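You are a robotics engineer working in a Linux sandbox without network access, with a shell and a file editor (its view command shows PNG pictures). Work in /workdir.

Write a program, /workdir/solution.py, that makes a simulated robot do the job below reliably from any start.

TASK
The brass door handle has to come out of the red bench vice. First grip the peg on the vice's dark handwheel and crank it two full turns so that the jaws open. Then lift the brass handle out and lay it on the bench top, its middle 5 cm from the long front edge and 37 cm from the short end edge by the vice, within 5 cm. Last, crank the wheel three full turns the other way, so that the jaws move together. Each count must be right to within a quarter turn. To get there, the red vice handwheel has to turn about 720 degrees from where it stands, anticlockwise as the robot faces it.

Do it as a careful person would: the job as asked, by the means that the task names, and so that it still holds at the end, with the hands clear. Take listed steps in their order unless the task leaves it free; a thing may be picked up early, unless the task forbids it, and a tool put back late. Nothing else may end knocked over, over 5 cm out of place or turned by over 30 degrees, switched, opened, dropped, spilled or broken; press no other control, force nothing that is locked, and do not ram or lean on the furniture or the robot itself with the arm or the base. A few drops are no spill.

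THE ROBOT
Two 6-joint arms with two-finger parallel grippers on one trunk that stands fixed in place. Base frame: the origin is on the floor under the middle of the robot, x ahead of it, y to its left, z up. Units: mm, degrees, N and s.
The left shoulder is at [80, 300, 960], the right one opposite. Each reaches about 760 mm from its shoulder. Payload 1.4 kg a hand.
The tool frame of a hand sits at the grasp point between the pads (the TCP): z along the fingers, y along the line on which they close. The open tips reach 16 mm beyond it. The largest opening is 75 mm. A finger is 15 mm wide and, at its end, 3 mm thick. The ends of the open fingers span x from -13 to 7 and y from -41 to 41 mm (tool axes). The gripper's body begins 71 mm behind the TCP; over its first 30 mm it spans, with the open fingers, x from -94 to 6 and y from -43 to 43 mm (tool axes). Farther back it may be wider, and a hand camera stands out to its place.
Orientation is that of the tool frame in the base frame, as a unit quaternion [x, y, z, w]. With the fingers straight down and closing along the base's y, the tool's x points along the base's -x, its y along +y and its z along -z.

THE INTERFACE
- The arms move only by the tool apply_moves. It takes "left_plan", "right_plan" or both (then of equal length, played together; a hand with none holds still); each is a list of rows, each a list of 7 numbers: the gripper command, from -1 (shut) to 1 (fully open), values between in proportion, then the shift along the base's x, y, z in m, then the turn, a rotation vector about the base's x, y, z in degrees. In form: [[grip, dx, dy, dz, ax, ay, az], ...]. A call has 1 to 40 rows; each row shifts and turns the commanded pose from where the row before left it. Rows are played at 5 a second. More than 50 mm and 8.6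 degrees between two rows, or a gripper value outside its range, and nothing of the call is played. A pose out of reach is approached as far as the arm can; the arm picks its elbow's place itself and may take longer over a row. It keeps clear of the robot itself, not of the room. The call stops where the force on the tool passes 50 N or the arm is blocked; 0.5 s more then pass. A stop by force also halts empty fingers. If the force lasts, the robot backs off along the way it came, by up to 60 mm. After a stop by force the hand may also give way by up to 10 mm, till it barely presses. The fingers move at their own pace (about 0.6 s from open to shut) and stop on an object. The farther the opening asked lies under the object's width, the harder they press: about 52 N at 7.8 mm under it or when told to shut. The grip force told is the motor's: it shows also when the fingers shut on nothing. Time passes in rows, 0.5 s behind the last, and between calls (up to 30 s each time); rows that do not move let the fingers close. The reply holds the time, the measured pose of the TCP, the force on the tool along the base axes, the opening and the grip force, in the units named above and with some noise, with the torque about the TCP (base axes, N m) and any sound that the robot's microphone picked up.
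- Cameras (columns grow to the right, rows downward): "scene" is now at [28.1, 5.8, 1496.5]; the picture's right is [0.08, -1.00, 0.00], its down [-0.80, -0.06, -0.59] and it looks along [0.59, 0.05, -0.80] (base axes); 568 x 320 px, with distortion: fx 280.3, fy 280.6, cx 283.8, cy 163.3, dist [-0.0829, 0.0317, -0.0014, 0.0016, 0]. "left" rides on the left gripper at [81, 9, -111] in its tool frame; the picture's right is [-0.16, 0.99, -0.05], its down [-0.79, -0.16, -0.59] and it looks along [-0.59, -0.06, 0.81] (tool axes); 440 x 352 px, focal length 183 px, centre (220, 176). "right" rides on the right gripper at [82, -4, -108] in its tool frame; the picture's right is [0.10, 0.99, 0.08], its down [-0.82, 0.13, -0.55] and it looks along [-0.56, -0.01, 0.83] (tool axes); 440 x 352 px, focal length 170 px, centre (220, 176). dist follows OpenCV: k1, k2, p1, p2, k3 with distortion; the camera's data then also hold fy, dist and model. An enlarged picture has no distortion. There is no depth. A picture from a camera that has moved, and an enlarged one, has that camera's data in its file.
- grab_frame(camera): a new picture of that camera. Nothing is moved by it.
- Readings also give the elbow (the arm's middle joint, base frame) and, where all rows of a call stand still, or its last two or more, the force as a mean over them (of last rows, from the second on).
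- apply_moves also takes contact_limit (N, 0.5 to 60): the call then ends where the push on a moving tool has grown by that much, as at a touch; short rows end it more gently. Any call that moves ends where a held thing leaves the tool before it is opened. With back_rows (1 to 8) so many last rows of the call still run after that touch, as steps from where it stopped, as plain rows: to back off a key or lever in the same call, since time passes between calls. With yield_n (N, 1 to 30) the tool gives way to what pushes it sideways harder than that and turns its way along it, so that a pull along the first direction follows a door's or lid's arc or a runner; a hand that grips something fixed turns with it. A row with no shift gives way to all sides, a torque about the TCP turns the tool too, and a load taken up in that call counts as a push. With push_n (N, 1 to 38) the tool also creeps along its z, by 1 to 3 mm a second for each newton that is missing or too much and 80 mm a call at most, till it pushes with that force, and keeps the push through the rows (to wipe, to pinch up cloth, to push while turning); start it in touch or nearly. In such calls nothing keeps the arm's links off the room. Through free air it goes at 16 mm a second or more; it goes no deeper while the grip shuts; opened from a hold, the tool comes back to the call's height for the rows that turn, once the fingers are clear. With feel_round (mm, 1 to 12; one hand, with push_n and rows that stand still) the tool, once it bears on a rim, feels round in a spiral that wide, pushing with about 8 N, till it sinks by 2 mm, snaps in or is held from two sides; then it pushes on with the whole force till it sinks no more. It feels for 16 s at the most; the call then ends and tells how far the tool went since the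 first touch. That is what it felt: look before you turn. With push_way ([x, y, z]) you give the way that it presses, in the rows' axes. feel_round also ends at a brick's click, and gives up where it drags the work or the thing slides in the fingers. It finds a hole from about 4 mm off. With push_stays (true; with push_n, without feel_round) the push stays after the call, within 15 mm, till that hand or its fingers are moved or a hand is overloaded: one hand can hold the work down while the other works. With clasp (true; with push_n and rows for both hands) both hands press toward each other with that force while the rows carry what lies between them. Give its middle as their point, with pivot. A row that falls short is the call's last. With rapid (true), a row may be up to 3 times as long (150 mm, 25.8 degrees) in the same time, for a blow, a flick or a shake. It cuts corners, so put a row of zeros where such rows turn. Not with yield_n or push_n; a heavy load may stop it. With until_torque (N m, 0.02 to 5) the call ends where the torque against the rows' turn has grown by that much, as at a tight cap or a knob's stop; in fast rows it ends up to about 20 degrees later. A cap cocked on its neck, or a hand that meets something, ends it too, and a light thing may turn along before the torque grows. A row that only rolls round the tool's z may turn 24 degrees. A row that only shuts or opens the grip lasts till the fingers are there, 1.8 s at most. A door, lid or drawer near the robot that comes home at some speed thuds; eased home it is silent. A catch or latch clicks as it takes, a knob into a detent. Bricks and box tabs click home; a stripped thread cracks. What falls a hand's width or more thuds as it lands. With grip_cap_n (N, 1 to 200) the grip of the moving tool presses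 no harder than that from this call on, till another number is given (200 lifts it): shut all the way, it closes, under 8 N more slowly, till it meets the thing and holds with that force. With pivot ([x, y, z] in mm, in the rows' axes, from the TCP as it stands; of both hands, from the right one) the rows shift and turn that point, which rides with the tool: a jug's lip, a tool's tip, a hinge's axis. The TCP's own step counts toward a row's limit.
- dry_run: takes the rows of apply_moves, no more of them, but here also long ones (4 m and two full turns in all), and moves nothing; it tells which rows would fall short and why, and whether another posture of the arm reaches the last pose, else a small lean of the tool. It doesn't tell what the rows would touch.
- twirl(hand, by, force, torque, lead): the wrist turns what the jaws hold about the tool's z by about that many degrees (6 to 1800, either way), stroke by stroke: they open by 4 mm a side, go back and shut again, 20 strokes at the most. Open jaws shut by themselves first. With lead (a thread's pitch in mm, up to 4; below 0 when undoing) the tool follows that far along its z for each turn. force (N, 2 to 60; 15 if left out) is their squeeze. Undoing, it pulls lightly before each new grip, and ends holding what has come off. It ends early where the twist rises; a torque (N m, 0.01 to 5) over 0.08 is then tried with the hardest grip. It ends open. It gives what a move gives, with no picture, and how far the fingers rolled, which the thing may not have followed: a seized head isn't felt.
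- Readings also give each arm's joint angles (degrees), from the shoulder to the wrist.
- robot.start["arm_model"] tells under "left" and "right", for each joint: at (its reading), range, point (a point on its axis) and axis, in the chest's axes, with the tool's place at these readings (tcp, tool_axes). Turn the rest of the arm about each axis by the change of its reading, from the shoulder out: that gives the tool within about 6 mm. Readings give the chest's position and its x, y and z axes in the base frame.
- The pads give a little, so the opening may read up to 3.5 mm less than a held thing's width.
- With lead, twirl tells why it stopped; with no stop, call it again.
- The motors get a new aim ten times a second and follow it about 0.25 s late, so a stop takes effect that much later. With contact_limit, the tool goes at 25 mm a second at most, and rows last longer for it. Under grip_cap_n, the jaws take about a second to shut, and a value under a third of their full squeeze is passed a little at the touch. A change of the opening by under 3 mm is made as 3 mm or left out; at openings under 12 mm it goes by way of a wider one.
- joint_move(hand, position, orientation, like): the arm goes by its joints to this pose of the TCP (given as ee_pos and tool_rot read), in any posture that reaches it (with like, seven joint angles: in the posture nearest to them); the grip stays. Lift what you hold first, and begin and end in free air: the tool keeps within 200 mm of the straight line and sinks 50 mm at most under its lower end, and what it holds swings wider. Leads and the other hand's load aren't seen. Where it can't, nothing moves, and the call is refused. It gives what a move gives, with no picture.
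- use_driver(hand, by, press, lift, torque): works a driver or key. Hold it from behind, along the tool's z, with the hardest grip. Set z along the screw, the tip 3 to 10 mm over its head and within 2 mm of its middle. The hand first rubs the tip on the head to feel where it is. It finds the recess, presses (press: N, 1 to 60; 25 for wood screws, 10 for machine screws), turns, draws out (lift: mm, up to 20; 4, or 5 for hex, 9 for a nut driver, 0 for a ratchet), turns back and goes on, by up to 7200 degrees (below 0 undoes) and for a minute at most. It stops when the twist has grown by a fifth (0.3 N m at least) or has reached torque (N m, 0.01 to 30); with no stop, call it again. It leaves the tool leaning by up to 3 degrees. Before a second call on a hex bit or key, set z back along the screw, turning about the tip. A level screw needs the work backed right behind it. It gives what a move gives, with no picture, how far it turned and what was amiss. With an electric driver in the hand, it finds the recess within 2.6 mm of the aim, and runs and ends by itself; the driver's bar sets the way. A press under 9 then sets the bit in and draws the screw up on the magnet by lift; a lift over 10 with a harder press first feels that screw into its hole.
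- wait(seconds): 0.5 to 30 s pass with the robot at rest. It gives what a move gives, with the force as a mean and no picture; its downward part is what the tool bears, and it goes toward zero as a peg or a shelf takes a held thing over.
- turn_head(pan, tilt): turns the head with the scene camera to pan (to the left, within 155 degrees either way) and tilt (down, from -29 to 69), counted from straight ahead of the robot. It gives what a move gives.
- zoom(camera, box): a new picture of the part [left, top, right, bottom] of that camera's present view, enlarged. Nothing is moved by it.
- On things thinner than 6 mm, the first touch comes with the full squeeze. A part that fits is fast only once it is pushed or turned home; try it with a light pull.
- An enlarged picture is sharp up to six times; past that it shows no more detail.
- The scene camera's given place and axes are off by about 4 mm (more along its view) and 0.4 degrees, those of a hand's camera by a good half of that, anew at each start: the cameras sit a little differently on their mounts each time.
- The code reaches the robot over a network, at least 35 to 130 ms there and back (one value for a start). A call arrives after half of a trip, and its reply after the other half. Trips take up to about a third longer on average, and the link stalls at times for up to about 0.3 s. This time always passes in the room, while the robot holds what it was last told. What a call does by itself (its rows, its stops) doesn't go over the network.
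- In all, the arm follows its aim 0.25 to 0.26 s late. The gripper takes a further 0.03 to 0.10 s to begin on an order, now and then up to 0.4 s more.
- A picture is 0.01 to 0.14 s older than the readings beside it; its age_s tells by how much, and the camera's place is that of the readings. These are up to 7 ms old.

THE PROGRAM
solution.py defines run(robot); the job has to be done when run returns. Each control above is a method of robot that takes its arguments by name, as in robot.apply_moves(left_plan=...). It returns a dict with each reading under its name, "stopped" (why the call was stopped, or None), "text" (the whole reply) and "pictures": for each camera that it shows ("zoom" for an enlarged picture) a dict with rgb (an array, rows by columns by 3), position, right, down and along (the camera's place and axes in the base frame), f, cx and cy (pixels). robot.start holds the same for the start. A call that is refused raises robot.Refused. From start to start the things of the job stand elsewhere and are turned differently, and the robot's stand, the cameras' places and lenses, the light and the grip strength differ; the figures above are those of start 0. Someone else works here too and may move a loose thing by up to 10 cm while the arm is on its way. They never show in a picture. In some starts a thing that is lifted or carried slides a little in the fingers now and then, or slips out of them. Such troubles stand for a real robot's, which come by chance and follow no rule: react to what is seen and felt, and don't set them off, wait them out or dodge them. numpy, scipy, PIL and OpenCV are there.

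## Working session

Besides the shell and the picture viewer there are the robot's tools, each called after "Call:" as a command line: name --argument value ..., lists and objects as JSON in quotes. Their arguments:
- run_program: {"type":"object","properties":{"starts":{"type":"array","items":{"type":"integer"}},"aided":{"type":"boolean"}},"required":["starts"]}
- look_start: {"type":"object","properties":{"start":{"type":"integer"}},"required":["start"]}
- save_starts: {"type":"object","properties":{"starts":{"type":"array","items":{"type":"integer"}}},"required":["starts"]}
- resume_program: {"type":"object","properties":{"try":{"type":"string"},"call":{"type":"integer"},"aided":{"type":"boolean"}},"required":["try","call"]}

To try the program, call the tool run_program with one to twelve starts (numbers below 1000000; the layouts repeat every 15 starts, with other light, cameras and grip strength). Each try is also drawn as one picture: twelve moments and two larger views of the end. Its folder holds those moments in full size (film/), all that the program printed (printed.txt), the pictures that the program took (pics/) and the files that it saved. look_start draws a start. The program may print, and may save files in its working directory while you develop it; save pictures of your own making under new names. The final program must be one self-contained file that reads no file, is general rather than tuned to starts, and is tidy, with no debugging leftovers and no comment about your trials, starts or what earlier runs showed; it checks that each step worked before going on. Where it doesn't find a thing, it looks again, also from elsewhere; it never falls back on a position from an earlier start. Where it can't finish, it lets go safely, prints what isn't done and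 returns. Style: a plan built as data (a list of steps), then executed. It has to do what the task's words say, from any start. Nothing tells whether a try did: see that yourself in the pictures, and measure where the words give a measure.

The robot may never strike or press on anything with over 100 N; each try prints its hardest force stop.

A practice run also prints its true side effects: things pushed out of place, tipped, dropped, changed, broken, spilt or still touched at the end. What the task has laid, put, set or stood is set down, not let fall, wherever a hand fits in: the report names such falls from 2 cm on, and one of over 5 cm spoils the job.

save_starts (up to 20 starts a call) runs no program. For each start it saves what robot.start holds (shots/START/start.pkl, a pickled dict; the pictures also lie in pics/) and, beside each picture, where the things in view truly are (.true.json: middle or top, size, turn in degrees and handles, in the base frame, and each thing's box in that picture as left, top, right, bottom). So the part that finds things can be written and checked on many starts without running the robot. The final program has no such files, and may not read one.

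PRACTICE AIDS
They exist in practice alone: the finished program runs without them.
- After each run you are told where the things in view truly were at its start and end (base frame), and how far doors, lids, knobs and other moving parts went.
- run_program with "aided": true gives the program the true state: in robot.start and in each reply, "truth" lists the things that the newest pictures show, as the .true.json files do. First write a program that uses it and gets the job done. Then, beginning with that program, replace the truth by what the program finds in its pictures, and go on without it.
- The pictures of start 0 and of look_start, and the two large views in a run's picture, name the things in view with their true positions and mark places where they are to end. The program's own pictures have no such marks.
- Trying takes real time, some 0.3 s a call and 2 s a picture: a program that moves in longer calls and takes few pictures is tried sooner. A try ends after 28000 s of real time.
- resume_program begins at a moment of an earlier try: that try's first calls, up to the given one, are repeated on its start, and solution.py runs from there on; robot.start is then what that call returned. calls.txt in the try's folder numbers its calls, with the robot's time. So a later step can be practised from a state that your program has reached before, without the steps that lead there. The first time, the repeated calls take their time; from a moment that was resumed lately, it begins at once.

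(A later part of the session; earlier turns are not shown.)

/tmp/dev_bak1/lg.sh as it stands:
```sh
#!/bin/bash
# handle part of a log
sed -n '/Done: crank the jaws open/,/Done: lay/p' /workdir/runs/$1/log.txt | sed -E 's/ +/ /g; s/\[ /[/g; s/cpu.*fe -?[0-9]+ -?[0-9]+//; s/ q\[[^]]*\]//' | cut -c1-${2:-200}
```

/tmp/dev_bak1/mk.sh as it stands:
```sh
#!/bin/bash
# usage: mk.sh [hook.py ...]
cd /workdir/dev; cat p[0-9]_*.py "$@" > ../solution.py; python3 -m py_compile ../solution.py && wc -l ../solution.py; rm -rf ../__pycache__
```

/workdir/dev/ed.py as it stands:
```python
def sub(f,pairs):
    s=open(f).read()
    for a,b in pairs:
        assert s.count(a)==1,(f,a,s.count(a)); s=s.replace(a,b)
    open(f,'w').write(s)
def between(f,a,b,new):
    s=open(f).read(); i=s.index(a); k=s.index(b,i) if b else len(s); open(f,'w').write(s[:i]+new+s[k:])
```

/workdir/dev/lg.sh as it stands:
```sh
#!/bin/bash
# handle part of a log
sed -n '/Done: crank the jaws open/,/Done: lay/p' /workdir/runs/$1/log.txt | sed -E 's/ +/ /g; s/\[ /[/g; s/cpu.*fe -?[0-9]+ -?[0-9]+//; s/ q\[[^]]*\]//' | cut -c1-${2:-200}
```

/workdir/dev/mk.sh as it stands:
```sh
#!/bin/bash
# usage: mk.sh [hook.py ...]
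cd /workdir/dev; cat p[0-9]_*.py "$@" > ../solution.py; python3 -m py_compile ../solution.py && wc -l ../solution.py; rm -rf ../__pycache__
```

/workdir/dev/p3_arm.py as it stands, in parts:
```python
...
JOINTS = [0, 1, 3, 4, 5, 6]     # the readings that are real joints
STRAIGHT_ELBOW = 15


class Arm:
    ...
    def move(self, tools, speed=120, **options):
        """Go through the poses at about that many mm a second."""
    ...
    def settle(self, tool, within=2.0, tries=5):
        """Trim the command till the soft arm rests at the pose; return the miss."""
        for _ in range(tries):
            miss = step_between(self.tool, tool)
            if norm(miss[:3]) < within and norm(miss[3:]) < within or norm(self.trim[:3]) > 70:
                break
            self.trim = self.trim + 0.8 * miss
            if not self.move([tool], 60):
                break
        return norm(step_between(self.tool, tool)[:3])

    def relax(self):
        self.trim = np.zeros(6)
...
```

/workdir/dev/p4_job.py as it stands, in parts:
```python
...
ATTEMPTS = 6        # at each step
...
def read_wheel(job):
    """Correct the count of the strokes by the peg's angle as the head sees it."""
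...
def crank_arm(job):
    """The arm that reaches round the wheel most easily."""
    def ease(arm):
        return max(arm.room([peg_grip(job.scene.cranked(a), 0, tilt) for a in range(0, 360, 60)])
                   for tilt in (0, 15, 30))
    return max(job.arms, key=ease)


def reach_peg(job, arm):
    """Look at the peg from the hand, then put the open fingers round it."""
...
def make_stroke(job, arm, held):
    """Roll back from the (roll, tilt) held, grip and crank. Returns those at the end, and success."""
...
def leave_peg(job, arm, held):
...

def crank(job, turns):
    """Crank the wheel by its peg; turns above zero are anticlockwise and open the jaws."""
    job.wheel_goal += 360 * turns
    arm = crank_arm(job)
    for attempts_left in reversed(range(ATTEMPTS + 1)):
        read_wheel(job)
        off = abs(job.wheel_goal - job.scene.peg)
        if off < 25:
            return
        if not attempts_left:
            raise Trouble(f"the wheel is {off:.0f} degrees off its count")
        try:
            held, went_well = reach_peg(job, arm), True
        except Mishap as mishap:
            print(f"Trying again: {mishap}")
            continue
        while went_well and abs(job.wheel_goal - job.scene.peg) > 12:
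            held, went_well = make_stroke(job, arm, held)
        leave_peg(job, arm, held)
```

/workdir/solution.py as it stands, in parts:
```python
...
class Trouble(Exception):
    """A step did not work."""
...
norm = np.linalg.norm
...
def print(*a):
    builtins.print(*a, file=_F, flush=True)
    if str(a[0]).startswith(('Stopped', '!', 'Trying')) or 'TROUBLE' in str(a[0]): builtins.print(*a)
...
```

Call:
run_program --starts '[200,209]' --aided true

```text
start 200: the program ran to its end; ended at 229 s after 124 calls; force stops 0; side effects: oak batten tipped; oak batten was pushed out of place; picture: runs/026_start200/film.png
truly, at the start (base frame, mm): red vice handwheel middle [563.0, 124.0, 954.0], turned to 1740.0 degrees (shut 0.0, open 3600.0); brass door handle middle [673.0, 118.0, 961.0], turned 84.0 degrees; red vice jaw middle [663.0, 119.0, 969.0], slid to 29.6 (shut 0.0, open 61.0); screwdrivers drawer middle [683.0, -573.0, 752.0], slid to -0.0 (shut 0.0, open 347.0); spanners drawer middle [739.0, -51.0, 752.0], slid to 0.0 (shut 0.0, open 347.0)
truly, at the end (base frame, mm): red vice handwheel middle [551.0, 125.0, 952.0], turned to 2439.9 degrees (shut 0.0, open 3600.0); brass door handle middle [758.0, -76.0, 914.0], turned -4.0 degrees; main bench top [943.0, -864.0, 890.0], turned -96.0 degrees
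truly, parts that move: red vice handwheel turns from 0 (shut) to 3600 (open) degrees: 1740 at the start, 1740 to 2439.9 on the way, 2439.9 at the end; red vice jaw slides from 0 (shut) to 61 (open) mm: 29.6 at the start, 29.6 to 41.4 on the way, 41.4 at the end; screwdrivers drawer slides from 0 (shut) to 347 (open) mm: -0 at the start, -0 to -0 on the way, -0 at the end; spanners drawer slides from 0 (shut) to 347 (open) mm: 0 at the start, 0 to 0 on the way, 0 at the end; second skate wheel bearing slides from 0 (shut) to 7 (open) mm: 0 at the start, 0 to 0 on the way, 0 at the end
<lift_handle> TROUBLE the handle catches in the vice
Trying again: the handle catches in the vice
<find_handle> TROUBLE the handle is not in sight
Stopped: the handle is not in sight. Not done: lay the handle on the bench; crank the jaws together by three turns; see that the handle still lies in its place

start 209: the program ran to its end; ended at 315 s after 155 calls; force stops 0; side effects: none; picture: runs/026_start209/film.png
truly, at the start (base frame, mm): red vice handwheel middle [376.0, 514.0, 936.0], turned to 1788.0 degrees (shut 0.0, open 3600.0); brass door handle middle [484.0, 513.0, 941.0], turned 89.0 degrees; main bench top [828.0, -426.0, 871.0], turned -91.0 degrees; red vice jaw middle [473.0, 513.0, 948.0], slid to 29.8 (shut 0.0, open 60.0); screwdrivers drawer middle [550.0, -162.0, 736.0], slid to 0.0 (shut 0.0, open 340.0); rechargeable cell middle [723.0, -368.0, 882.0], turned -91.0 degrees; rechargeable cell middle [721.0, -438.0, 882.0], turned -91.0 degrees; cell tray middle [738.0, -404.0, 878.0], turned -91.0 degrees
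truly, at the end (base frame, mm): red vice handwheel middle [382.0, 516.0, 937.0], turned to 1447.8 degrees (shut 0.0, open 3600.0); brass door handle middle [469.0, 316.0, 888.0], turned 92.0 degrees; main bench top [828.0, -426.0, 871.0], turned -91.0 degrees; red vice jaw middle [479.0, 513.0, 948.0], slid to 24.1 (shut 0.0, open 60.0); tapes drawer middle [538.0, -677.0, 736.0], slid to 0.0 (shut 0.0, open 340.0); rechargeable cell middle [721.0, -438.0, 882.0], turned -91.0 degrees; cell tester slide middle [719.0, -613.0, 910.0], slid to -0.0 (shut 0.0, open 9.0); screwdriver bit middle [671.0, -762.0, 1081.0], turned to -0.0 degrees (shut 0.0, open 360.0); rechargeable cell middle [723.0, -368.0, 882.0], turned -91.0 degrees
truly, parts that move: red vice handwheel turns from 0 (shut) to 3600 (open) degrees: 1788 at the start, 1447.8 to 2502.4 on the way, 1447.8 at the end; red vice jaw slides from 0 (shut) to 60 (open) mm: 29.8 at the start, 24.1 to 41.7 on the way, 24.1 at the end; screwdrivers drawer slides from 0 (shut) to 340 (open) mm: 0 at the start, 0 to 0 on the way, 0 at the end; tapes drawer slides from 0 (shut) to 340 (open) mm: 0 at the start, 0 to 0 on the way, 0 at the end; cell tester slide slides from 0 (shut) to 9 (open) mm: -0 at the start, -0 to -0 on the way, -0 at the end; spanners drawer slides from 0 (shut) to 340 (open) mm: 0 at the start, 0 to 0 on the way, 0 at the end; skate wheel bearing slides from 0 (shut) to 7 (open) mm: 0 at the start, 0 to 0 on the way, 0 at the end; second skate wheel bearing slides from 0 (shut) to 7 (open) mm: 0 at the start, 0 to 0 on the way, 0 at the end
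```

View /tmp/m.png

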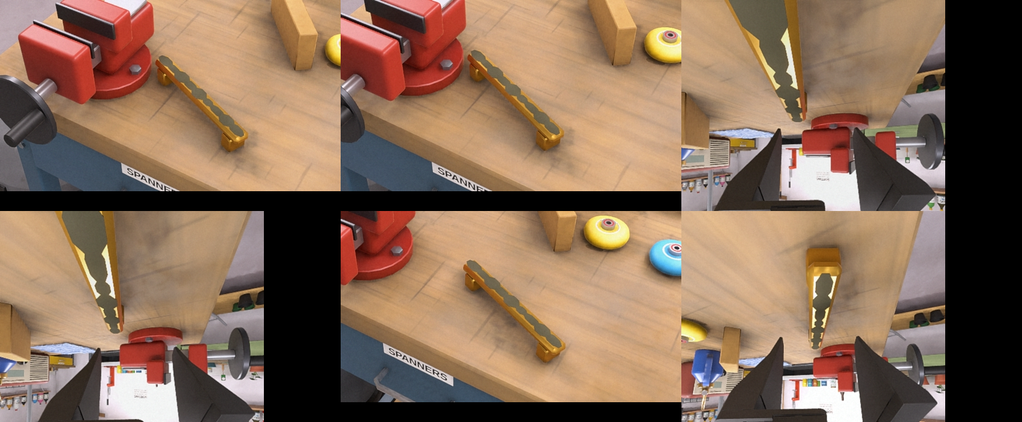

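```bash
cd /workdir/dev && ./lg.sh 026_start200 170
```

```text
Done: crank the jaws open by two turns
<find_handle>  h[0.3 -32.4 10. -1.2 -0.1 -0.2] hb[661.2 118.3 965.8] 
<plan_carry>  h[0.3 -32.4 10. -1.2 -0.1 -0.2] hb[661.2 118.3 965.8] 
 carry right 80 43 34 [-76.6 51.3 -38.7] [64.3 61.2 -46.1]
 #58 r t141 n24 p[610.9 -19.8 997.5] lag[0.4 3.6 -3.5 -0.5 0.5 0.7] F[-9.2 -5.1 -1.5] M[0. -3. -1.] gap 75.0 
<calibrate>  h[0.7 -31.7 9.9 -0.7 -0.1 0.4] hb[661.8 117.8 965.7] 
 #61 r t144 n3 p[629.1 0.1 983.3] lag[1.4 4.2 -1.5 0.6 -0. 0.5] F[-7.6 -3.3 -1.3] M[-2. 0. -2.] gap 75.0 
 #62 r t144 n1 p[629.7 3.2 981.3] lag[1.9 4.4 -0.6 0.3 -0.2 0.6] F[-6.4 -3.2 -0.9] M[-6. 1. -3.] gap 75.0 
 #63 r t146 n4 p[654.5 35.1 969.6] lag[0.2 1.1 -4.7 -0.4 0.6 0. ] F[-6.5 -3.9 0. ] M[1. -4. 3.] gap 75.0 
 #64 r t146 n1 p[654.3 33.5 965.9] lag[-0.3 0.9 -3.9 -0.3 0.4 -0.2] F[-1.9 -1.5 0.2] M[8. 0. 3.] gap 75.0 
 #65 r t148 n4 p[654.7 33.5 965.8] lag[-0.7 0.9 -3.8 -0.2 0.3 0.1] F[0.8 0. 1.6] M[1. 6. 1.] gap 43.0 
<grip_handle>  h[0.7 -31.7 9.9 -0.7 -0.1 0.4] hb[661.8 117.8 965.7] 
 #66 r t149 n3 p[657. 25.1 977.1] lag[6. -3.5 -0.1 -0.3 -0.6 -0.9] F[-7.5 -2.1 -0.6] M[4. -2. 5.] gap 43.0 
 #67 r t150 n1 p[660.5 23.5 977.9] lag[6.9 -5.9 2.2 -0.2 -1.1 -1.1] F[-5.8 -1.3 -1.1] M[5. -7. 10.] gap 43.0 
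 #68 r t151 n1 p[661.4 21.9 978.3] lag[7.7 -7. 4.3 0. -1.5 -1.1] F[1.4 1.8 1.3] M[-12. 6. 2.] gap 43.0 
 #69 r t152 n1 p[663.3 19.1 979. ] lag[6.8 -5.7 5.8 0.4 -1.6 -1. ] F[4.7 3. 0. ] M[-12. 19. 6.] gap 43.0 
 #70 r t153 n3 p[665.9 6.4 986.9] lag[2.6 -8.6 15.1 -0.5 -1.5 -1.2] F[-1.3 -0.7 -2.7] M[19. 7. -3.] gap 43.0 
 #71 r t153 n1 p[662.9 2.9 990.2] lag[1.7 -6.7 20.8 0.1 -2. -1.1] F[-1.2 1.6 -2.5] M[16. 1. -5.] gap 43.0 
 #72 r t154 n1 p[661.1 0.7 992.3] lag[2. -3.3 25.1 0.7 -2.5 -0.6] F[7. 3.6 -1.8] M[0. -4. 3.] gap 43.0 
 #73 r t155 n1 p[660.1 1.2 992.8] lag[2.9 -0.8 29.3 1.3 -3.4 -0.2] F[8.4 4.2 -1.6] M[-4. 0. 2.] gap 43.0 
 #74 r t156 n1 p[659.6 1.9 992.8] lag[4.1 1.1 33.7 1.8 -4.1 0.2] F[2.4 1.6 -1.7] M[-9. -4. 1.] gap 43.0 
 #75 r t157 n3 p[657.8 -8.7 999.2] lag[4.7 -0.1 44.1 2.4 -5.1 0.6] F[0. 0.7 -4.8] M[-12. 3. -6.] gap 43.0 
 #76 r t158 n2 p[658.3 -8.7 1009.6] lag[5.8 1. 46.4 2.8 -5.9 0.3] F[-9.7 -5.2 -7.1] M[-19. -7. -1.] gap 43.0 
 #77 r t159 n1 p[658.4 -8.5 1014.1] lag[6.9 1.8 46.3 3.1 -6.5 0. ] F[-2.7 -0.2 -4.7] M[-17. -4. 2.] gap 43.0 
 #78 r t160 n2 p[656.1 -6.3 1003. ] lag[9.2 -0.5 56.6 3.6 -7.9 -0.3] F[0.2 1.2 -3. ] M[-39. 12. 3.] gap 43.0 
 #79 r t160 n1 p[656.2 -6.4 1003.4] lag[12.1 -1.3 65.2 4.2 -9.6 -0.6] F[9.1 4.8 -1.3] M[-46. 23. 13.] gap 43.0 
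 #80 r t161 n1 p[656.5 -4.8 1003.5] lag[14.7 -3.7 73.7 4.4 -11. -1.4] F[9.7 4.1 -2. ] M[-57. 22. 21.] gap 43.0 
 #81 r t162 n1 p[657.1 -5.1 1003.5] lag[16.7 -5.6 82.3 4.7 -12.2 -2. ] F[3. 2.8 -4.8] M[-52. 26. 24.] gap 43.0 
 #82 r t164 n5 p[656.7 -45.1 1032.6] lag[12.6 -10.5 53.2 2. -8.4 -3.1] F[6.6 3.2 -4.2] M[-15. 12. 36.] gap 43.3 
 #83 r t165 n5 p[654.5 -82.5 1038.2] lag[10.8 -13.1 47.6 1.2 -8.1 -3.1] F[0.9 1.1 -2.3] M[-27. 10. 29.] gap 43.3 
 #84 r t166 n3 p[664.5 -82.1 1067.7] lag[4. -3.6 42.1 1.4 -6.5 -0.4] F[-8.5 -1.8 -3.7] M[-15. 11. 8.] gap 43.0 
 #85 r t168 n8 p[675.5 -15.6 1074. ] lag[3.3 4.4 26.9 0.8 -4.7 0.1] F[-8.7 -4.1 -5.1] M[3. 1. 5.] gap 34.4 
 #86 r t170 n5 p[684.9 -18.7 1104.6] lag[4.6 -0.1 41. 1.6 -7.1 -0.2] F[-8.4 -2.8 -4.3] M[-3. 20. 2.] gap 34.4 
<lift_handle> TROUBLE the handle catches in the vice
Trying again: the handle catches in the vice
 #87 r t171 n2 p[686.5 -17.8 1106. ] lag[3. -1. 29.6 1.2 -6. -0.2] F[3.4 2. 1.1] M[-3. 20. 4.] gap 34.4 
 #88 r t172 n2 p[686.6 -17.9 1092. ] lag[2.9 -0.9 33.6 1.3 -6.5 -0.1] F[5. 1.8 0.7] M[0. 28. 4.] gap 34.4 
 #89 r t173 n2 p[686.3 -17.6 1080.4] lag[3.2 -1.2 35.2 1.3 -6.4 -0.2] F[1.2 1. -0.7] M[-1. 19. -3.] gap 34.4 
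 #90 r t174 n2 p[685.7 -17.6 1072.6] lag[3.8 -1.2 33. 1.3 -6.3 -0.1] F[-1.2 -0.2 0. ] M[-4. 24. 3.] gap 34.4 
 #91 r t175 n2 p[685.5 -17.7 1066.6] lag[4. -1.1 29. 1.1 -6. -0.2] F[1.1 -0.1 -0.1] M[-1. 25. 5.] gap 34.4 
 #92 r t176 n2 p[686.2 -17.5 1060.4] lag[3.3 -1.3 25.2 0.8 -5.2 -0.1] F[2.5 0.9 0.3] M[4. 19. 3.] gap 34.4 
 #93 r t177 n2 p[686.2 -17.5 1057.7] lag[3.3 -1.3 17.9 0.7 -4.5 -0.2] F[-0.7 0. -0.3] M[1. 12. -1.] gap 34.4 
 #94 r t178 n2 p[686.1 -17.3 1053.9] lag[3.4 -1.5 11.7 0.3 -3.5 -0.3] F[0.5 0.3 0.9] M[5. 9. 2.] gap 34.4 
 #95 r t179 n2 p[685.7 -16.8 1049.7] lag[3.8 -2. 5.9 -0. -2.3 -0.3] F[4.4 2.4 1.8] M[-1. 14. 9.] gap 34.4 
 #96 r t180 n2 p[685.8 -17.8 1026.9] lag[3.7 -1. 18.7 0.6 -3.8 -0.3] F[-1.1 -0.1 0.7] M[0. 16. 2.] gap 34.4 
 #97 r t181 n2 p[686. -17.1 1024.8] lag[3.5 -1.7 10.8 0.5 -3. -0.4] F[0.1 0.2 -0.1] M[-3. 19. 10.] gap 34.4 
 #98 r t182 n2 p[687. -15.8 1021. ] lag[2.5 -3. 4.6 0. -1.6 -0.5] F[2.4 2.2 1.2] M[-1. 11. 8.] gap 34.4 
 #99 r t183 n2 p[686.8 -16.4 1017.5] lag[2.7 -2.4 -1.9 -0.2 -0.6 -0.6] F[-3.4 0.3 1.8] M[3. 1. 9.] gap 34.4 
 #100 r t184 n2 p[687.7 -16. 1014. ] lag[1.8 -2.8 -8.4 -0.2 0.4 -0.7] F[-5.7 -1.8 0.8] M[-2. 1. 5.] gap 34.4 
 #101 r t187 n14 p[679.3 -71.8 968.8] lag[2. -7.9 -18.8 -0.1 3. -1.3] F[-0.7 1.2 4.9] M[-8. 0. -11.] gap 34.4 
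 #102 r t188 n3 p[678.7 -73.6 952.5] lag[2.6 -6.1 -2.5 -0.1 0.2 -1.1] F[1.4 1.5 0.3] M[-1. -10. 3.] gap 46.4 
 #103 r t190 n8 p[640.9 -118.1 964.9] lag[-1.1 -0.8 8.8 0.1 -1.3 -0.1] F[8. 2.2 -3.3] M[1. 13. -8.] gap 46.4 
<let_go>  h[103.1 0.4 27. 18.4 10. 1.5] hb[683.6 12.3 982.9] 
 #104 r t195 n21 p[327.4 -488.8 1049. ] lag[2.9 -0.5 0.1 0.2 0.1 -0.1] F[-3.4 4.1 -5.9] M[-11. -4. -5.] gap 75.0 
 #107 l t203 n4 p[251.4 564.8 1048.1] lag[0.5 3.7 1. 0. 0.1 -0.4] F[-0.1 0.3 2.1] M[-6. 4. -1.] gap 74.8 
 #108 r t204 n4 p[271.3 -552.1 1049.8] lag[0.8 -0.7 -0.7 0.1 0.1 -0.1] F[-1.3 3.2 -2.8] M[1. -5. 0.] gap 75.0 
 #115 l t215 n4 p[172.8 605.3 1047.9] lag[3.1 3.7 1.2 0.2 -0. -0.6] F[-2.1 -5.1 -3.3] M[0. 1. -1.] gap 74.8 
 #116 r t216 n4 p[201.7 -598.4 1050.2] lag[-2.3 -0.7 -1.1 0.1 0.6 -0.3] F[-0.5 4. -4.2] M[-5. -6. -6.] gap 75.0 
<find_handle> TROUBLE the handle is not in sight
<let_go>  h[103.1 0.4 27. 18.4 10. 1.5] hb[683.6 12.3 982.9] 
 #123 l t227 n8 p[312. 508.2 1047.8] lag[2.9 1.5 1.3 0.2 0.2 -0.5] F[-4.4 -1.6 -4.1] M[2. -9. 2.] gap 74.8 
 #124 r t229 n8 p[327.5 -489. 1048.9] lag[2.8 -0.3 0.2 -0.1 -0.3 0.4] F[-3.6 2.2 -4.1] M[-2. 2. -4.] gap 75.0 
Stopped: the handle is not in sight. Not done: lay the handle on the bench; crank the jaws together by three turns; see that the handle still lies in its place
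```

View /workdir/runs/026_start200/film.png

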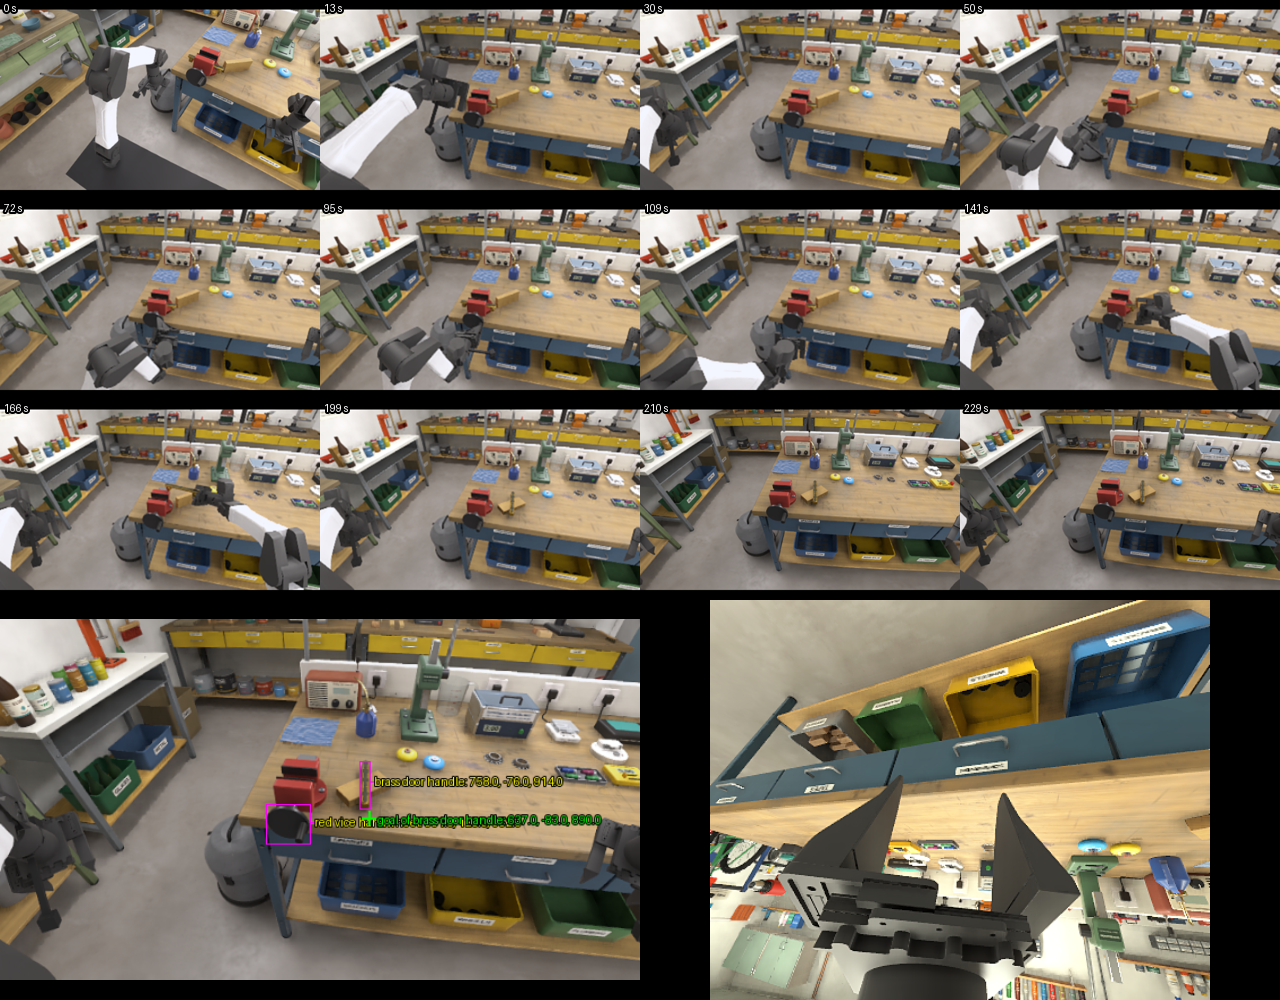

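```bash
cd /workdir/dev && sed -n '/Done: measure/,/Done: crank the jaws open/p' ../runs/026_start200/log.txt | sed -E 's/ +/ /g; s/\[ /[/g; s/cpu.* gap/ gap/; s/ fe .*//' | cut -c1-190; cat ../runs/026_start209/log.txt | grep -n "^<" | sed -E 's/cpu.* gap/ gap/; s/ fe .*//' | awk '{printf "%s %s | ", $1, $5}'
```

```text
Done: measure their size and distance
 #15 r t30 n22 p[327.4 -486.4 1049. ] lag[2.9 -2.9 0.1 0.1 0.1 -0. ] F[1.1 0.2 0.3] M[1. 3. -6.] gap 75.0 q[-35. -5. 96. 59. 90. 0.] 
<read_wheel>  gap 30.2 peg 29
 #17 l t34 n18 p[434.7 105.9 968.8] lag[2.6 -1.7 1.1 -0.1 -0.5 -0.4] F[-1.3 2.9 0.6] M[3. 13. -6.] gap 75.0 q[38. -2. 140. -31. 122. 10.] 
<calibrate>  gap 30.2 peg 29
 #20 l t39 n13 p[465.3 107.4 978.1] lag[2.6 0.1 0.1 0.2 0.1 -0.2] F[-1.4 0.4 2.4] M[3. 5. 4.] gap 75.0 q[46. 35. 133. -82. 143. -109.] 
 #21 l t41 n8 p[520.7 105.1 981.3] lag[2.1 -3.1 -3.1 0.3 0.7 -0.4] F[-3.6 2.4 1. ] M[-2. -2. 6.] gap 75.0 q[40. 40. 122. -76. 138. -109.] 
 #22 l t42 n2 p[520.6 105.1 981.3] lag[2.2 -3.1 -3.1 0.3 0.7 -0.4] F[-3.3 1. 1.8] M[-1. -2. 4.] gap 75.0 q[40. 40. 122. -76. 138. -109.] 
 #23 l t43 n1 p[521.9 102.2 978.3] lag[2.7 -2.7 -2.5 0.3 0.5 -0.3] F[-1.6 2.2 3.5] M[2. -4. -2.] gap 75.0 q[40. 40. 121. -74. 138. -108.] 
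 #24 l t44 n3 p[522.5 101.8 977.7] lag[2.1 -2.3 -1.9 0.3 0.4 -0. ] F[-1.3 0.4 1. ] M[10. -7. -4.] gap 20.2 q[40. 40. 121. -74. 137. -108.] 
 #25 l t50 n25 p[523.4 163.6 941.8] lag[2.5 -0.9 -8.5 -1. 1.8 0.3] F[-9.8 3.9 7.9] M[46. 29. 19.] gap 19.7 q[6. 28. 140. -72. 74. 72.] 
 #26 l t52 n3 p[524.5 163.5 935.8] lag[1.4 -0.8 -2.5 -0.4 0.6 0.3] F[-2.2 0.2 2.1] M[3. -7. -2.] gap 75.0 q[6. 29. 139. -72. 74. 73.] 
<make_stroke>  gap 33.2 peg 208
 #27 l t56 n20 p[529.5 176.6 936.9] lag[-0.6 -1.5 -2.5 0.6 0.1 -0.8] F[-0.1 1.8 1.8] M[-2. 4. 1.] gap 75.0 q[26. 33. 138. -79. 110. -75.] 
 #28 l t57 n1 p[529.9 174.7 934.4] lag[-1.5 -0.8 -2.1 0.8 0.2 -0.6] F[0.7 0. 2.9] M[3. 8. 2.] gap 75.0 q[26. 34. 138. -80. 109. -75.] 
 #29 l t59 n3 p[530.6 175.7 943.3] lag[-2.2 -1.8 -11. 0.5 2.2 -0.7] F[0.4 0.3 1.7] M[-4. 52. -27.] gap 19.9 q[26. 34. 138. -82. 109. -77.] 
 #30 l t64 n26 p[517.9 86.3 956.8] lag[-0.6 3.7 20.7 -4.4 -1.8 1.1] F[4.8 -3.3 -7.8] M[24. -116. 9.] gap 20.8 q[26. 30. 138. -74. 108. 101.] 
 #31 l t66 n3 p[517.7 88.3 973.8] lag[-0.4 1.7 3.7 -0.7 -0.4 0.4] F[1.7 -1.3 -1.2] M[11. 6. -4.] gap 74.8 q[26. 28. 139. -74. 108. 104.] 
<make_stroke>  gap 36.1 peg 384
 #32 l t72 n27 p[516.1 101.9 976.4] lag[0.7 -1.1 -1.6 0.4 -0.1 -0.1] F[-0.9 2. 3.5] M[-2. 5. -9.] gap 74.8 q[41. 40. 122. -76. 138. -110.] 
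 #33 l t74 n3 p[515.7 104.6 964.5] lag[1.1 -3.8 10.3 -1.8 -2. -0.6] F[-2.3 1.9 0.4] M[21. -14. -5.] gap 19.7 q[41. 41. 123. -75. 139. -110.] 
 #34 l t80 n26 p[516.2 160. 943.8] lag[3.9 4.2 -8.5 -0.9 1.9 1.4] F[-4.3 0.5 6.3] M[51. 27. 12.] gap 19.7 q[6. 28. 141. -74. 73. 73.] 
 #35 l t82 n3 p[517. 161.8 937.4] lag[3.1 2.4 -2.1 0.1 0.4 0.5] F[-1.6 -0.1 1.6] M[5. -5. -6.] gap 75.0 q[6. 28. 141. -73. 74. 74.] 
<make_stroke>  gap 39.2 peg 565
 #36 l t86 n21 p[524.1 178.5 939. ] lag[-1.1 -1.8 -2.5 0.5 0.3 -0.7] F[0.9 0.8 3.5] M[0. 10. 1.] gap 75.0 q[26. 32. 140. -80. 110. -77.] 
 #37 l t87 n1 p[523.3 177.7 937.5] lag[-1.1 -2.4 -3. 0.8 0.4 -0.5] F[-0.8 0.4 4.1] M[0. 11. 6.] gap 75.0 q[26. 33. 140. -80. 109. -77.] 
 #38 l t89 n3 p[523.4 178. 947.2] lag[-1.2 -2.7 -12.7 1.4 2.7 -0.5] F[0.1 1. 1.5] M[-6. 47. -22.] gap 20.4 q[26. 33. 140. -83. 109. -78.] 
 #39 l t95 n26 p[510.6 86.6 952.3] lag[0.7 4.3 25.9 -4.8 -2.8 1.5] F[8.2 -4.6 -7.9] M[6. -174. 11.] gap 21.6 q[26. 30. 140. -74. 108. 103.] 
 #40 l t96 n3 p[511.4 89.3 973.5] lag[-0.1 1.6 4.7 -0.3 -0.7 0.4] F[2.1 -0.9 -1.1] M[9. 8. -4.] gap 74.5 q[26. 28. 140. -75. 109. 107.] 
<make_stroke>  gap 42.1 peg 744
 #41 l t99 n10 p[453.9 95.8 969.9] lag[-2.6 -0.6 4.5 0.2 -1. -0. ] F[3.3 0. -1.3] M[5. 11. -4.] gap 74.5 q[30. 22. 153. -81. 114. 103.] 
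 #42 l t103 n19 p[314.1 506.1 1048.3] lag[0.8 3.5 0.8 0.3 0.5 -0.3] F[-3.6 -4.8 -5.4] M[2. -11. 6.] gap 74.5 q[-38. -4. 97. 58. 92. -1.] 
<read_wheel>  gap 41.7 peg 719
 #44 l t108 n19 p[422.8 101.5 943.7] lag[2.5 -1.5 4.8 0.3 -0.7 -0.3] F[-1.1 3.4 2.3] M[3. 13. -5.] gap 74.5 q[39. 2. 144. -35. 121. 10.] 
<calibrate>  gap 41.7 peg 719
 #47 l t111 n3 p[457.3 97.2 950.1] lag[-0.3 1.2 -0.9 0.9 -0.1 -0. ] F[-1.6 2.8 3.5] M[0. 8. -5.] gap 74.5 q[40. 20. 146. -74. 123. -14.] 
 #48 l t113 n8 p[508.8 90.4 951.6] lag[3.2 2.4 -2.4 1.2 0.3 -0.3] F[-2. 1.7 1.5] M[-8. -9. 5.] gap 74.5 q[35. 26. 135. -70. 119. -14.] 
 #49 l t114 n2 p[508.8 90.4 951.7] lag[3.2 2.4 -2.5 1.2 0.3 -0.3] F[-3.2 0.8 0.7] M[-5. -6. 1.] gap 74.5 q[35. 26. 135. -70. 119. -14.] 
 #50 l t115 n1 p[510.8 93.1 948.4] lag[3.7 1.7 -1.2 1. 0.3 -0.3] F[-3.8 2.7 1.1] M[-7. -6. 0.] gap 74.5 q[35. 26. 135. -70. 118. -15.] 
 #51 l t116 n3 p[510.8 93.6 946.3] lag[3.7 1.2 0.9 0.7 -0.1 -0.2] F[-1.9 0.3 0.5] M[0. -8. 21.] gap 20.2 q[35. 26. 135. -70. 118. -16.] 
 #52 l t118 n6 p[509.8 91.6 957.2] lag[1.9 3.5 13.4 -3.2 -1.6 0.5] F[1.9 -4.2 -1.3] M[60. 6. 35.] gap 19.7 q[32. 22. 136. -64. 115. 13.] 
 #53 l t120 n3 p[510.2 92.9 962.5] lag[1.5 2.2 8.1 -0.8 -1. -0.1] F[1.8 -2.4 -2.1] M[10. 6. 4.] gap 74.8 q[31. 21. 136. -65. 115. 15.] 
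<make_stroke>  gap 42.2 peg 746
 #54 l t122 n10 p[452.5 99.5 963.3] lag[-0.8 1. 5.3 0.1 -0.7 -0. ] F[3.1 -0.5 -1. ] M[2. 10. -6.] gap 74.8 q[36. 13. 149. -70. 120. 12.] 
 #55 l t126 n19 p[316.4 503.8 1048.4] lag[-1.5 5.9 0.7 0.5 0.3 -0.3] F[-3.5 -3.8 -4.4] M[2. -11. 3.] gap 74.8 q[-38. -4. 98. 57. 91. 0.] 
<read_wheel>  gap 41.9 peg 730
<crank>  gap 41.9 peg 730
Done: crank the jaws open by two turns
1:<find_vice> 78 | 5:<survey> 78 | 8:<overview> 78 | 12:<overview> 78 | 14:<measure> 79 | 17:<read_wheel> 79 | 19:<calibrate> 79 | 27:<make_stroke> 196 | 32:<make_stroke> 312 | 37:<make_stroke> 407 | 43:<make_stroke> 504 | 49:<make_stroke> 598 | 54:<make_stroke> 697 | 59:<make_stroke> 745 | 64:<make_stroke> 797 | 67:<read_wheel> 793 | 68:<crank> 793 | 70:<find_handle> 793 | 71:<plan_carry> 793 | 74:<calibrate> 793 | 79:<grip_handle> 793 | 95:<lift_handle> 793 | 103:<let_go> 793 | 104:<lay_handle> 793 | 106:<find_handle> 793 | 108:<read_wheel> 793 | 110:<calibrate> 793 | 118:<make_stroke> 695 | 123:<make_stroke> 574 | 129:<make_stroke> 452 | 134:<make_stroke> 358 | 139:<make_stroke> 269 | 144:<make_stroke> 136 | 154:<make_stroke> 30 | 160:<make_stroke> -74 | 165:<make_stroke> -174 | 170:<make_stroke> -283 | 173:<read_wheel> -261 | 174:<crank> -261 | 176:<find_handle> -261 | 
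```

```bash
cd /workdir/dev && python3 - <<'E'
from ed import *
sub('p3_arm.py',[('''            if norm(miss[:3]) < within and norm(miss[3:]) < within or norm(self.trim[:3]) > 70:
                break
            self.trim = self.trim + 0.8 * miss
            if not self.move([tool], 60):
''','''            trim = self.trim + 0.8 * miss
            if max(norm(miss[:3]), norm(miss[3:])) < within or norm(trim[:3]) > MOST_TRIM:
                break
            self.trim = trim
            if not self.move([tool], 60):
'''),('''STRAIGHT_ELBOW = 15
''','''STRAIGHT_ELBOW = 15
MOST_TRIM = 80                  # an arm that needs more is held back by something
''')])
between('p4_job.py','def crank(job, turns):',None,'''def crank_to_goal(job, arm):
    """Make strokes till the head sees the peg at the angle that the count calls for."""
    for attempts_left in reversed(range(ATTEMPTS + 1)):
        read_wheel(job)
        off = abs(job.wheel_goal - job.scene.peg)
        if off < 25:
            return
        if not attempts_left:
            raise Trouble(f"the wheel is {off:.0f} degrees off its count")
        try:
            held, went_well = reach_peg(job, arm), True
        except Mishap as mishap:
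            print(f"Trying again: {mishap}")
            continue
        while went_well and abs(job.wheel_goal - job.scene.peg) > 12:
            held, went_well = make_stroke(job, arm, held)
        leave_peg(job, arm, held)


def crank(job, turns):
    """Crank the wheel by its peg, checking each turn. Turns above zero are anticlockwise."""
    arm = crank_arm(job)
    for _ in range(abs(turns)):
        job.wheel_goal += 360 * np.sign(turns)
        crank_to_goal(job, arm)
''')
E
tail -c 300 p4_job.py | cat -A | tail -4; head -4 p5_handle.py; git -C /workdir status 2>/dev/null | head -1; diff <(./mk.sh >/dev/null; cat ../solution.py) clean_v1.py; cat sm.py
```

```text
    arm = crank_arm(job)$
    for _ in range(abs(turns)):$
        job.wheel_goal += 360 * np.sign(turns)$
        crank_to_goal(job, arm)$
# ---------------------------------------------------------------- the handle
# In the vice the handle lies under the jaws' pads and only its ends stick out.
# It is taken by a foot, moved to the middle of the gap and lifted between the pads
# till its other foot passes over the slide. It is heavy and the bench's edge is
655d654
< MOST_TRIM = 80                  # an arm that needs more is held back by something
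767,768c766
<             trim = self.trim + 0.8 * miss
<             if max(norm(miss[:3]), norm(miss[3:])) < within or norm(trim[:3]) > MOST_TRIM:
---
>             if norm(miss[:3]) < within and norm(miss[3:]) < within or norm(self.trim[:3]) > 70:
770c768
<             self.trim = trim
---
>             self.trim = self.trim + 0.8 * miss
1061,1062c1059,1062
< def crank_to_goal(job, arm):
<     """Make strokes till the head sees the peg at the angle that the count calls for."""
---
> def crank(job, turns):
>     """Crank the wheel by its peg; turns above zero are anticlockwise and open the jaws."""
>     job.wheel_goal += 360 * turns
>     arm = crank_arm(job)
1080,1085d1079
< def crank(job, turns):
<     """Crank the wheel by its peg, checking each turn. Turns above zero are anticlockwise."""
<     arm = crank_arm(job)
<     for _ in range(abs(turns)):
<         job.wheel_goal += 360 * np.sign(turns)
<         crank_to_goal(job, arm)
"""summary of runs: goal distance, scale etc."""
from lib import *
import os,re
for d in sorted(os.listdir('/workdir/runs')):
    if not d.startswith(tuple(sys.argv[1:])): continue
    j,LOG,PICS=load(d); ts=true_scene(j.robot.start['truth'])
    h=[t for p in PICS for t in (p[2] or []) if t['name']=='brass door handle'][-1]
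    p=ts.to_vice(pose(h['centre']))[:3,3]; txt=open(f'/workdir/runs/{d}/log.txt').read()
    errs=[round(float(norm(max((a[0][:3] for a in l[2]),key=norm)))) for l in LOG if l[0]=='calibrate']
    F=max(norm([float(v) for v in m.split()]) for m in re.findall(r'F\[([^\]]*)\]',txt))
    print(d,f's {j.scene.scale:.3f}/{ts.scale:.3f} do',j.scene.origin-ts.origin,'err',errs,'end',(p[:2]*ts.scale-(np.array([-170,-84])*ts.scale+(370,50))).round(),'tilt',h['tilt'],f'F{F:.0f}','grips',txt.count('<grip_handle>'),'strokes',txt.count('<make_stroke>'),'stops',txt.count('STOP'))
```

```bash
cd /workdir/dev && python3 - <<'E'
from ed import *
between('p4_job.py','def crank_to_goal(job, arm):',None,'''def crank_to_goal(job, arm):
    """Make strokes till the head sees the peg at the angle that the count calls for."""
    for _ in range(ATTEMPTS):
        try:
            held, went_well = reach_peg(job, arm), True
            while went_well and abs(job.wheel_goal - job.scene.peg) > 12:
                held, went_well = make_stroke(job, arm, held)
            leave_peg(job, arm, held)
        except Mishap as mishap:
            print(f"Trying again: {mishap}")
        read_wheel(job)
        off = abs(job.wheel_goal - job.scene.peg)
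        if off < 25:
            return
    raise Trouble(f"the wheel is {off:.0f} degrees off its count")


def crank(job, turns):
    """Crank the wheel by its peg and check each turn. Turns above zero are anticlockwise."""
    arm = crank_arm(job)
    read_wheel(job)
    for _ in range(abs(turns)):
        job.wheel_goal += 360 * np.sign(turns)
        crank_to_goal(job, arm)


''')
E
./mk.sh hook.py
```

```text
1487 ../solution.py
```

Call:
run_program --starts '[200,215,220,225,224,216]' --aided true

```text
start 200: the program ran to its end; ended at 435 s after 229 calls; force stops 0; side effects: none; picture: runs/027_start200/film.png
truly, at the start (base frame, mm): red vice handwheel middle [563.0, 124.0, 954.0], turned to 1740.0 degrees (shut 0.0, open 3600.0); brass door handle middle [673.0, 118.0, 961.0], turned 84.0 degrees; red vice jaw middle [663.0, 119.0, 969.0], slid to 29.6 (shut 0.0, open 61.0); screwdrivers drawer middle [683.0, -573.0, 752.0], slid to -0.0 (shut 0.0, open 347.0); spanners drawer middle [739.0, -51.0, 752.0], slid to 0.0 (shut 0.0, open 347.0)
truly, at the end (base frame, mm): red vice handwheel middle [569.0, 124.0, 954.0], turned to 1385.2 degrees (shut 0.0, open 3600.0); brass door handle middle [654.0, -87.0, 907.0], turned 88.0 degrees; main bench top [943.0, -864.0, 890.0], turned -96.0 degrees
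truly, parts that move: red vice handwheel turns from 0 (shut) to 3600 (open) degrees: 1740 at the start, 1385.2 to 2440 on the way, 1385.2 at the end; red vice jaw slides from 0 (shut) to 61 (open) mm: 29.6 at the start, 23.5 to 41.4 on the way, 23.5 at the end; screwdrivers drawer slides from 0 (shut) to 347 (open) mm: -0 at the start, -0 to -0 on the way, -0 at the end; spanners drawer slides from 0 (shut) to 347 (open) mm: 0 at the start, 0 to 0 on the way, 0 at the end; second skate wheel bearing slides from 0 (shut) to 7 (open) mm: 0 at the start, 0 to 0 on the way, 0 at the end

start 215: the program ran to its end; ended at 330 s after 157 calls; force stops 0; side effects: none; picture: runs/027_start215/film.png
truly, at the start (base frame, mm): red vice handwheel middle [563.0, 124.0, 954.0], turned to 1740.0 degrees (shut 0.0, open 3600.0); brass door handle middle [674.0, 117.0, 961.0], turned 84.0 degrees; main bench top [943.0, -864.0, 890.0], turned -96.0 degrees; red vice jaw middle [663.0, 119.0, 969.0], slid to 29.6 (shut 0.0, open 61.0); screwdrivers drawer middle [683.0, -573.0, 752.0], slid to 0.0 (shut 0.0, open 347.0); spanners drawer middle [739.0, -51.0, 752.0], slid to 0.0 (shut 0.0, open 347.0)
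truly, at the end (base frame, mm): red vice handwheel middle [569.0, 124.0, 954.0], turned to 1377.1 degrees (shut 0.0, open 3600.0); brass door handle middle [647.0, -77.0, 907.0], turned 87.0 degrees; main bench top [943.0, -864.0, 890.0], turned -96.0 degrees
truly, parts that move: red vice handwheel turns from 0 (shut) to 3600 (open) degrees: 1740 at the start, 1377.1 to 2454.4 on the way, 1377.1 at the end; red vice jaw slides from 0 (shut) to 61 (open) mm: 29.6 at the start, 23.4 to 41.7 on the way, 23.4 at the end; screwdrivers drawer slides from 0 (shut) to 347 (open) mm: 0 at the start, 0 to 0 on the way, 0 at the end; spanners drawer slides from 0 (shut) to 347 (open) mm: 0 at the start, 0 to 0 on the way, 0 at the end; skate wheel bearing slides from 0 (shut) to 7 (open) mm: 0 at the start, 0 to 0 on the way, 0 at the end; second skate wheel bearing slides from 0 (shut) to 7 (open) mm: 0 at the start, 0 to 0 on the way, 0 at the end

start 220: the program ran to its end; ended at 413 s after 211 calls; force stops 0; side effects: none; picture: runs/027_start220/film.png
truly, at the start (base frame, mm): red vice handwheel middle [565.0, 71.0, 955.0], turned to 1740.0 degrees (shut 0.0, open 3600.0); brass door handle middle [676.0, 71.0, 962.0], turned 87.0 degrees; main bench top [1003.0, -895.0, 891.0], turned -93.0 degrees; red vice jaw middle [665.0, 71.0, 969.0], slid to 29.6 (shut 0.0, open 61.0); spanners drawer middle [751.0, -94.0, 753.0], slid to 0.0 (shut 0.0, open 347.0)
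truly, at the end (base frame, mm): red vice handwheel middle [571.0, 72.0, 956.0], turned to 1395.5 degrees (shut 0.0, open 3600.0); brass door handle middle [652.0, -124.0, 905.0], turned 89.0 degrees; main bench top [1003.0, -895.0, 891.0], turned -93.0 degrees
truly, parts that move: red vice handwheel turns from 0 (shut) to 3600 (open) degrees: 1740 at the start, 1395.5 to 2458.3 on the way, 1395.5 at the end; red vice jaw slides from 0 (shut) to 61 (open) mm: 29.6 at the start, 23.7 to 41.8 on the way, 23.7 at the end; spanners drawer slides from 0 (shut) to 347 (open) mm: 0 at the start, 0 to 0 on the way, 0 at the end; skate wheel bearing slides from 0 (shut) to 7 (open) mm: 0 at the start, 0 to 0 on the way, 0 at the end; second skate wheel bearing slides from 0 (shut) to 7 (open) mm: 0 at the start, 0 to 0 on the way, 0 at the end; screwdrivers drawer slides from 0 (shut) to 347 (open) mm: 0 at the start, 0 to 0 on the way, 0 at the end

start 225: the program ran to its end; ended at 369 s after 180 calls; force stops 0; side effects: none; picture: runs/027_start225/film.png
truly, at the start (base frame, mm): red vice handwheel middle [553.0, 79.0, 945.0], turned to 1740.0 degrees (shut 0.0, open 3600.0); brass door handle middle [660.0, 92.0, 952.0], turned 94.0 degrees; main bench top [1091.0, -810.0, 882.0], turned -86.0 degrees; red vice jaw middle [650.0, 91.0, 960.0], slid to 29.0 (shut 0.0, open 60.0)
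truly, at the end (base frame, mm): red vice handwheel middle [559.0, 80.0, 945.0], turned to 1382.0 degrees (shut 0.0, open 3600.0); brass door handle middle [676.0, -110.0, 898.0], turned 91.0 degrees; main bench top [1091.0, -810.0, 882.0], turned -86.0 degrees
truly, parts that move: red vice handwheel turns from 0 (shut) to 3600 (open) degrees: 1740 at the start, 1382 to 2458.1 on the way, 1382 at the end; red vice jaw slides from 0 (shut) to 60 (open) mm: 29 at the start, 23 to 41 on the way, 23 at the end; spanners drawer slides from 0 (shut) to 340 (open) mm: 0 at the start, 0 to 0 on the way, 0 at the end; skate wheel bearing slides from 0 (shut) to 7 (open) mm: 0 at the start, 0 to 0 on the way, 0 at the end; second skate wheel bearing slides from 0 (shut) to 7 (open) mm: 0 at the start, 0 to 0 on the way, 0 at the end; screwdrivers drawer slides from 0 (shut) to 340 (open) mm: 0 at the start, 0 to 0 on the way, 0 at the end

start 224: the program ran to its end; ended at 409 s after 217 calls; force stops 0; side effects: none; picture: runs/027_start224/film.png
truly, at the start (base frame, mm): red vice handwheel middle [377.0, 510.0, 934.0], turned to 1740.0 degrees (shut 0.0, open 3600.0); brass door handle middle [485.0, 512.0, 941.0], turned 89.0 degrees; red vice jaw middle [474.0, 513.0, 948.0], slid to 29.0 (shut 0.0, open 60.0); screwdrivers drawer middle [550.0, -162.0, 736.0], slid to 0.0 (shut 0.0, open 340.0); rechargeable cell middle [723.0, -368.0, 882.0], turned -91.0 degrees; cell tray middle [738.0, -404.0, 878.0], turned -91.0 degrees
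truly, at the end (base frame, mm): red vice handwheel middle [382.0, 511.0, 935.0], turned to 1390.9 degrees (shut 0.0, open 3600.0); brass door handle middle [470.0, 313.0, 885.0], turned 93.0 degrees; main bench top [828.0, -426.0, 871.0], turned -91.0 degrees; red vice jaw middle [480.0, 513.0, 948.0], slid to 23.2 (shut 0.0, open 60.0); tapes drawer middle [538.0, -677.0, 736.0], slid to 0.0 (shut 0.0, open 340.0); rechargeable cell middle [721.0, -438.0, 882.0], turned -91.0 degrees; cell tester slide middle [719.0, -613.0, 910.0], slid to -0.0 (shut 0.0, open 9.0); screwdriver bit middle [671.0, -762.0, 1081.0], turned to -0.0 degrees (shut 0.0, open 360.0); rechargeable cell middle [723.0, -368.0, 882.0], turned -91.0 degrees
truly, parts that move: red vice handwheel turns from 0 (shut) to 3600 (open) degrees: 1740 at the start, 1390.9 to 2450.6 on the way, 1390.9 at the end; red vice jaw slides from 0 (shut) to 60 (open) mm: 29 at the start, 23.2 to 40.8 on the way, 23.2 at the end; screwdrivers drawer slides from 0 (shut) to 340 (open) mm: 0 at the start, 0 to 0 on the way, 0 at the end; tapes drawer slides from 0 (shut) to 340 (open) mm: 0 at the start, 0 to 0 on the way, 0 at the end; cell tester slide slides from 0 (shut) to 9 (open) mm: -0 at the start, -0 to -0 on the way, -0 at the end; spanners drawer slides from 0 (shut) to 340 (open) mm: 0 at the start, 0 to 0 on the way, 0 at the end; skate wheel bearing slides from 0 (shut) to 7 (open) mm: 0 at the start, 0 to 0 on the way, 0 at the end; second skate wheel bearing slides from 0 (shut) to 7 (open) mm: 0 at the start, 0 to 0 on the way, 0 at the end

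start 216: the program ran to its end; ended at 310 s after 153 calls; force stops 0; side effects: none; picture: runs/027_start216/film.png
truly, at the start (base frame, mm): red vice handwheel middle [644.0, 3.0, 947.0], turned to 1740.0 degrees (shut 0.0, open 3600.0); brass door handle middle [719.0, -75.0, 954.0], turned 42.0 degrees; screwdrivers drawer middle [270.0, -582.0, 749.0], slid to 0.0 (shut 0.0, open 340.0); spanners drawer middle [655.0, -241.0, 749.0], slid to 0.0 (shut 0.0, open 340.0); skate wheel middle [585.0, -554.0, 896.0], turned 13.0 degrees; second skate wheel bearing middle [585.0, -554.0, 911.0], slid to 0.0 (shut 0.0, open 7.0); skate wheel middle [670.0, -485.0, 896.0], turned 85.0 degrees; skate wheel bearing middle [670.0, -485.0, 911.0], slid to 0.0 (shut 0.0, open 7.0)
truly, at the end (base frame, mm): red vice handwheel middle [648.0, -2.0, 947.0], turned to 1382.0 degrees (shut 0.0, open 3600.0); brass door handle middle [572.0, -206.0, 901.0], turned 44.0 degrees; main bench top [265.0, -965.0, 884.0], turned -138.0 degrees; second skate wheel bearing middle [585.0, -554.0, 911.0], slid to 0.0 (shut 0.0, open 7.0); skate wheel middle [585.0, -554.0, 896.0], turned 13.0 degrees; screwdrivers drawer middle [270.0, -582.0, 749.0], slid to 0.0 (shut 0.0, open 340.0); large bicycle sprocket middle [469.0, -744.0, 891.0], turned 42.0 degrees; small bicycle sprocket middle [389.0, -788.0, 891.0], turned 42.0 degrees; skate wheel bearing middle [670.0, -485.0, 911.0], slid to 0.0 (shut 0.0, open 7.0); skate wheel middle [670.0, -485.0, 896.0], turned 85.0 degrees; rechargeable cell middle [236.0, -849.0, 895.0], turned -138.0 degrees; alkaline cell middle [257.0, -873.0, 895.0], turned -138.0 degrees; oak batten middle [739.0, -418.0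, 919.0], turned 170.0 degrees; cell tray middle [220.0, -884.0, 891.0], turned -138.0 degrees
truly, parts that move: red vice handwheel turns from 0 (shut) to 3600 (open) degrees: 1740 at the start, 1382 to 2456.2 on the way, 1382 at the end; screwdrivers drawer slides from 0 (shut) to 340 (open) mm: 0 at the start, 0 to 0 on the way, 0 at the end; spanners drawer slides from 0 (shut) to 340 (open) mm: 0 at the start, 0 to 0 on the way, 0 at the end; second skate wheel bearing slides from 0 (shut) to 7 (open) mm: 0 at the start, 0 to 0 on the way, 0 at the end; skate wheel bearing slides from 0 (shut) to 7 (open) mm: 0 at the start, 0 to 0 on the way, 0 at the end; red vice jaw slides from 0 (shut) to 60 (open) mm: 29 at the start, 23 to 40.9 on the way, 23 at the end
```

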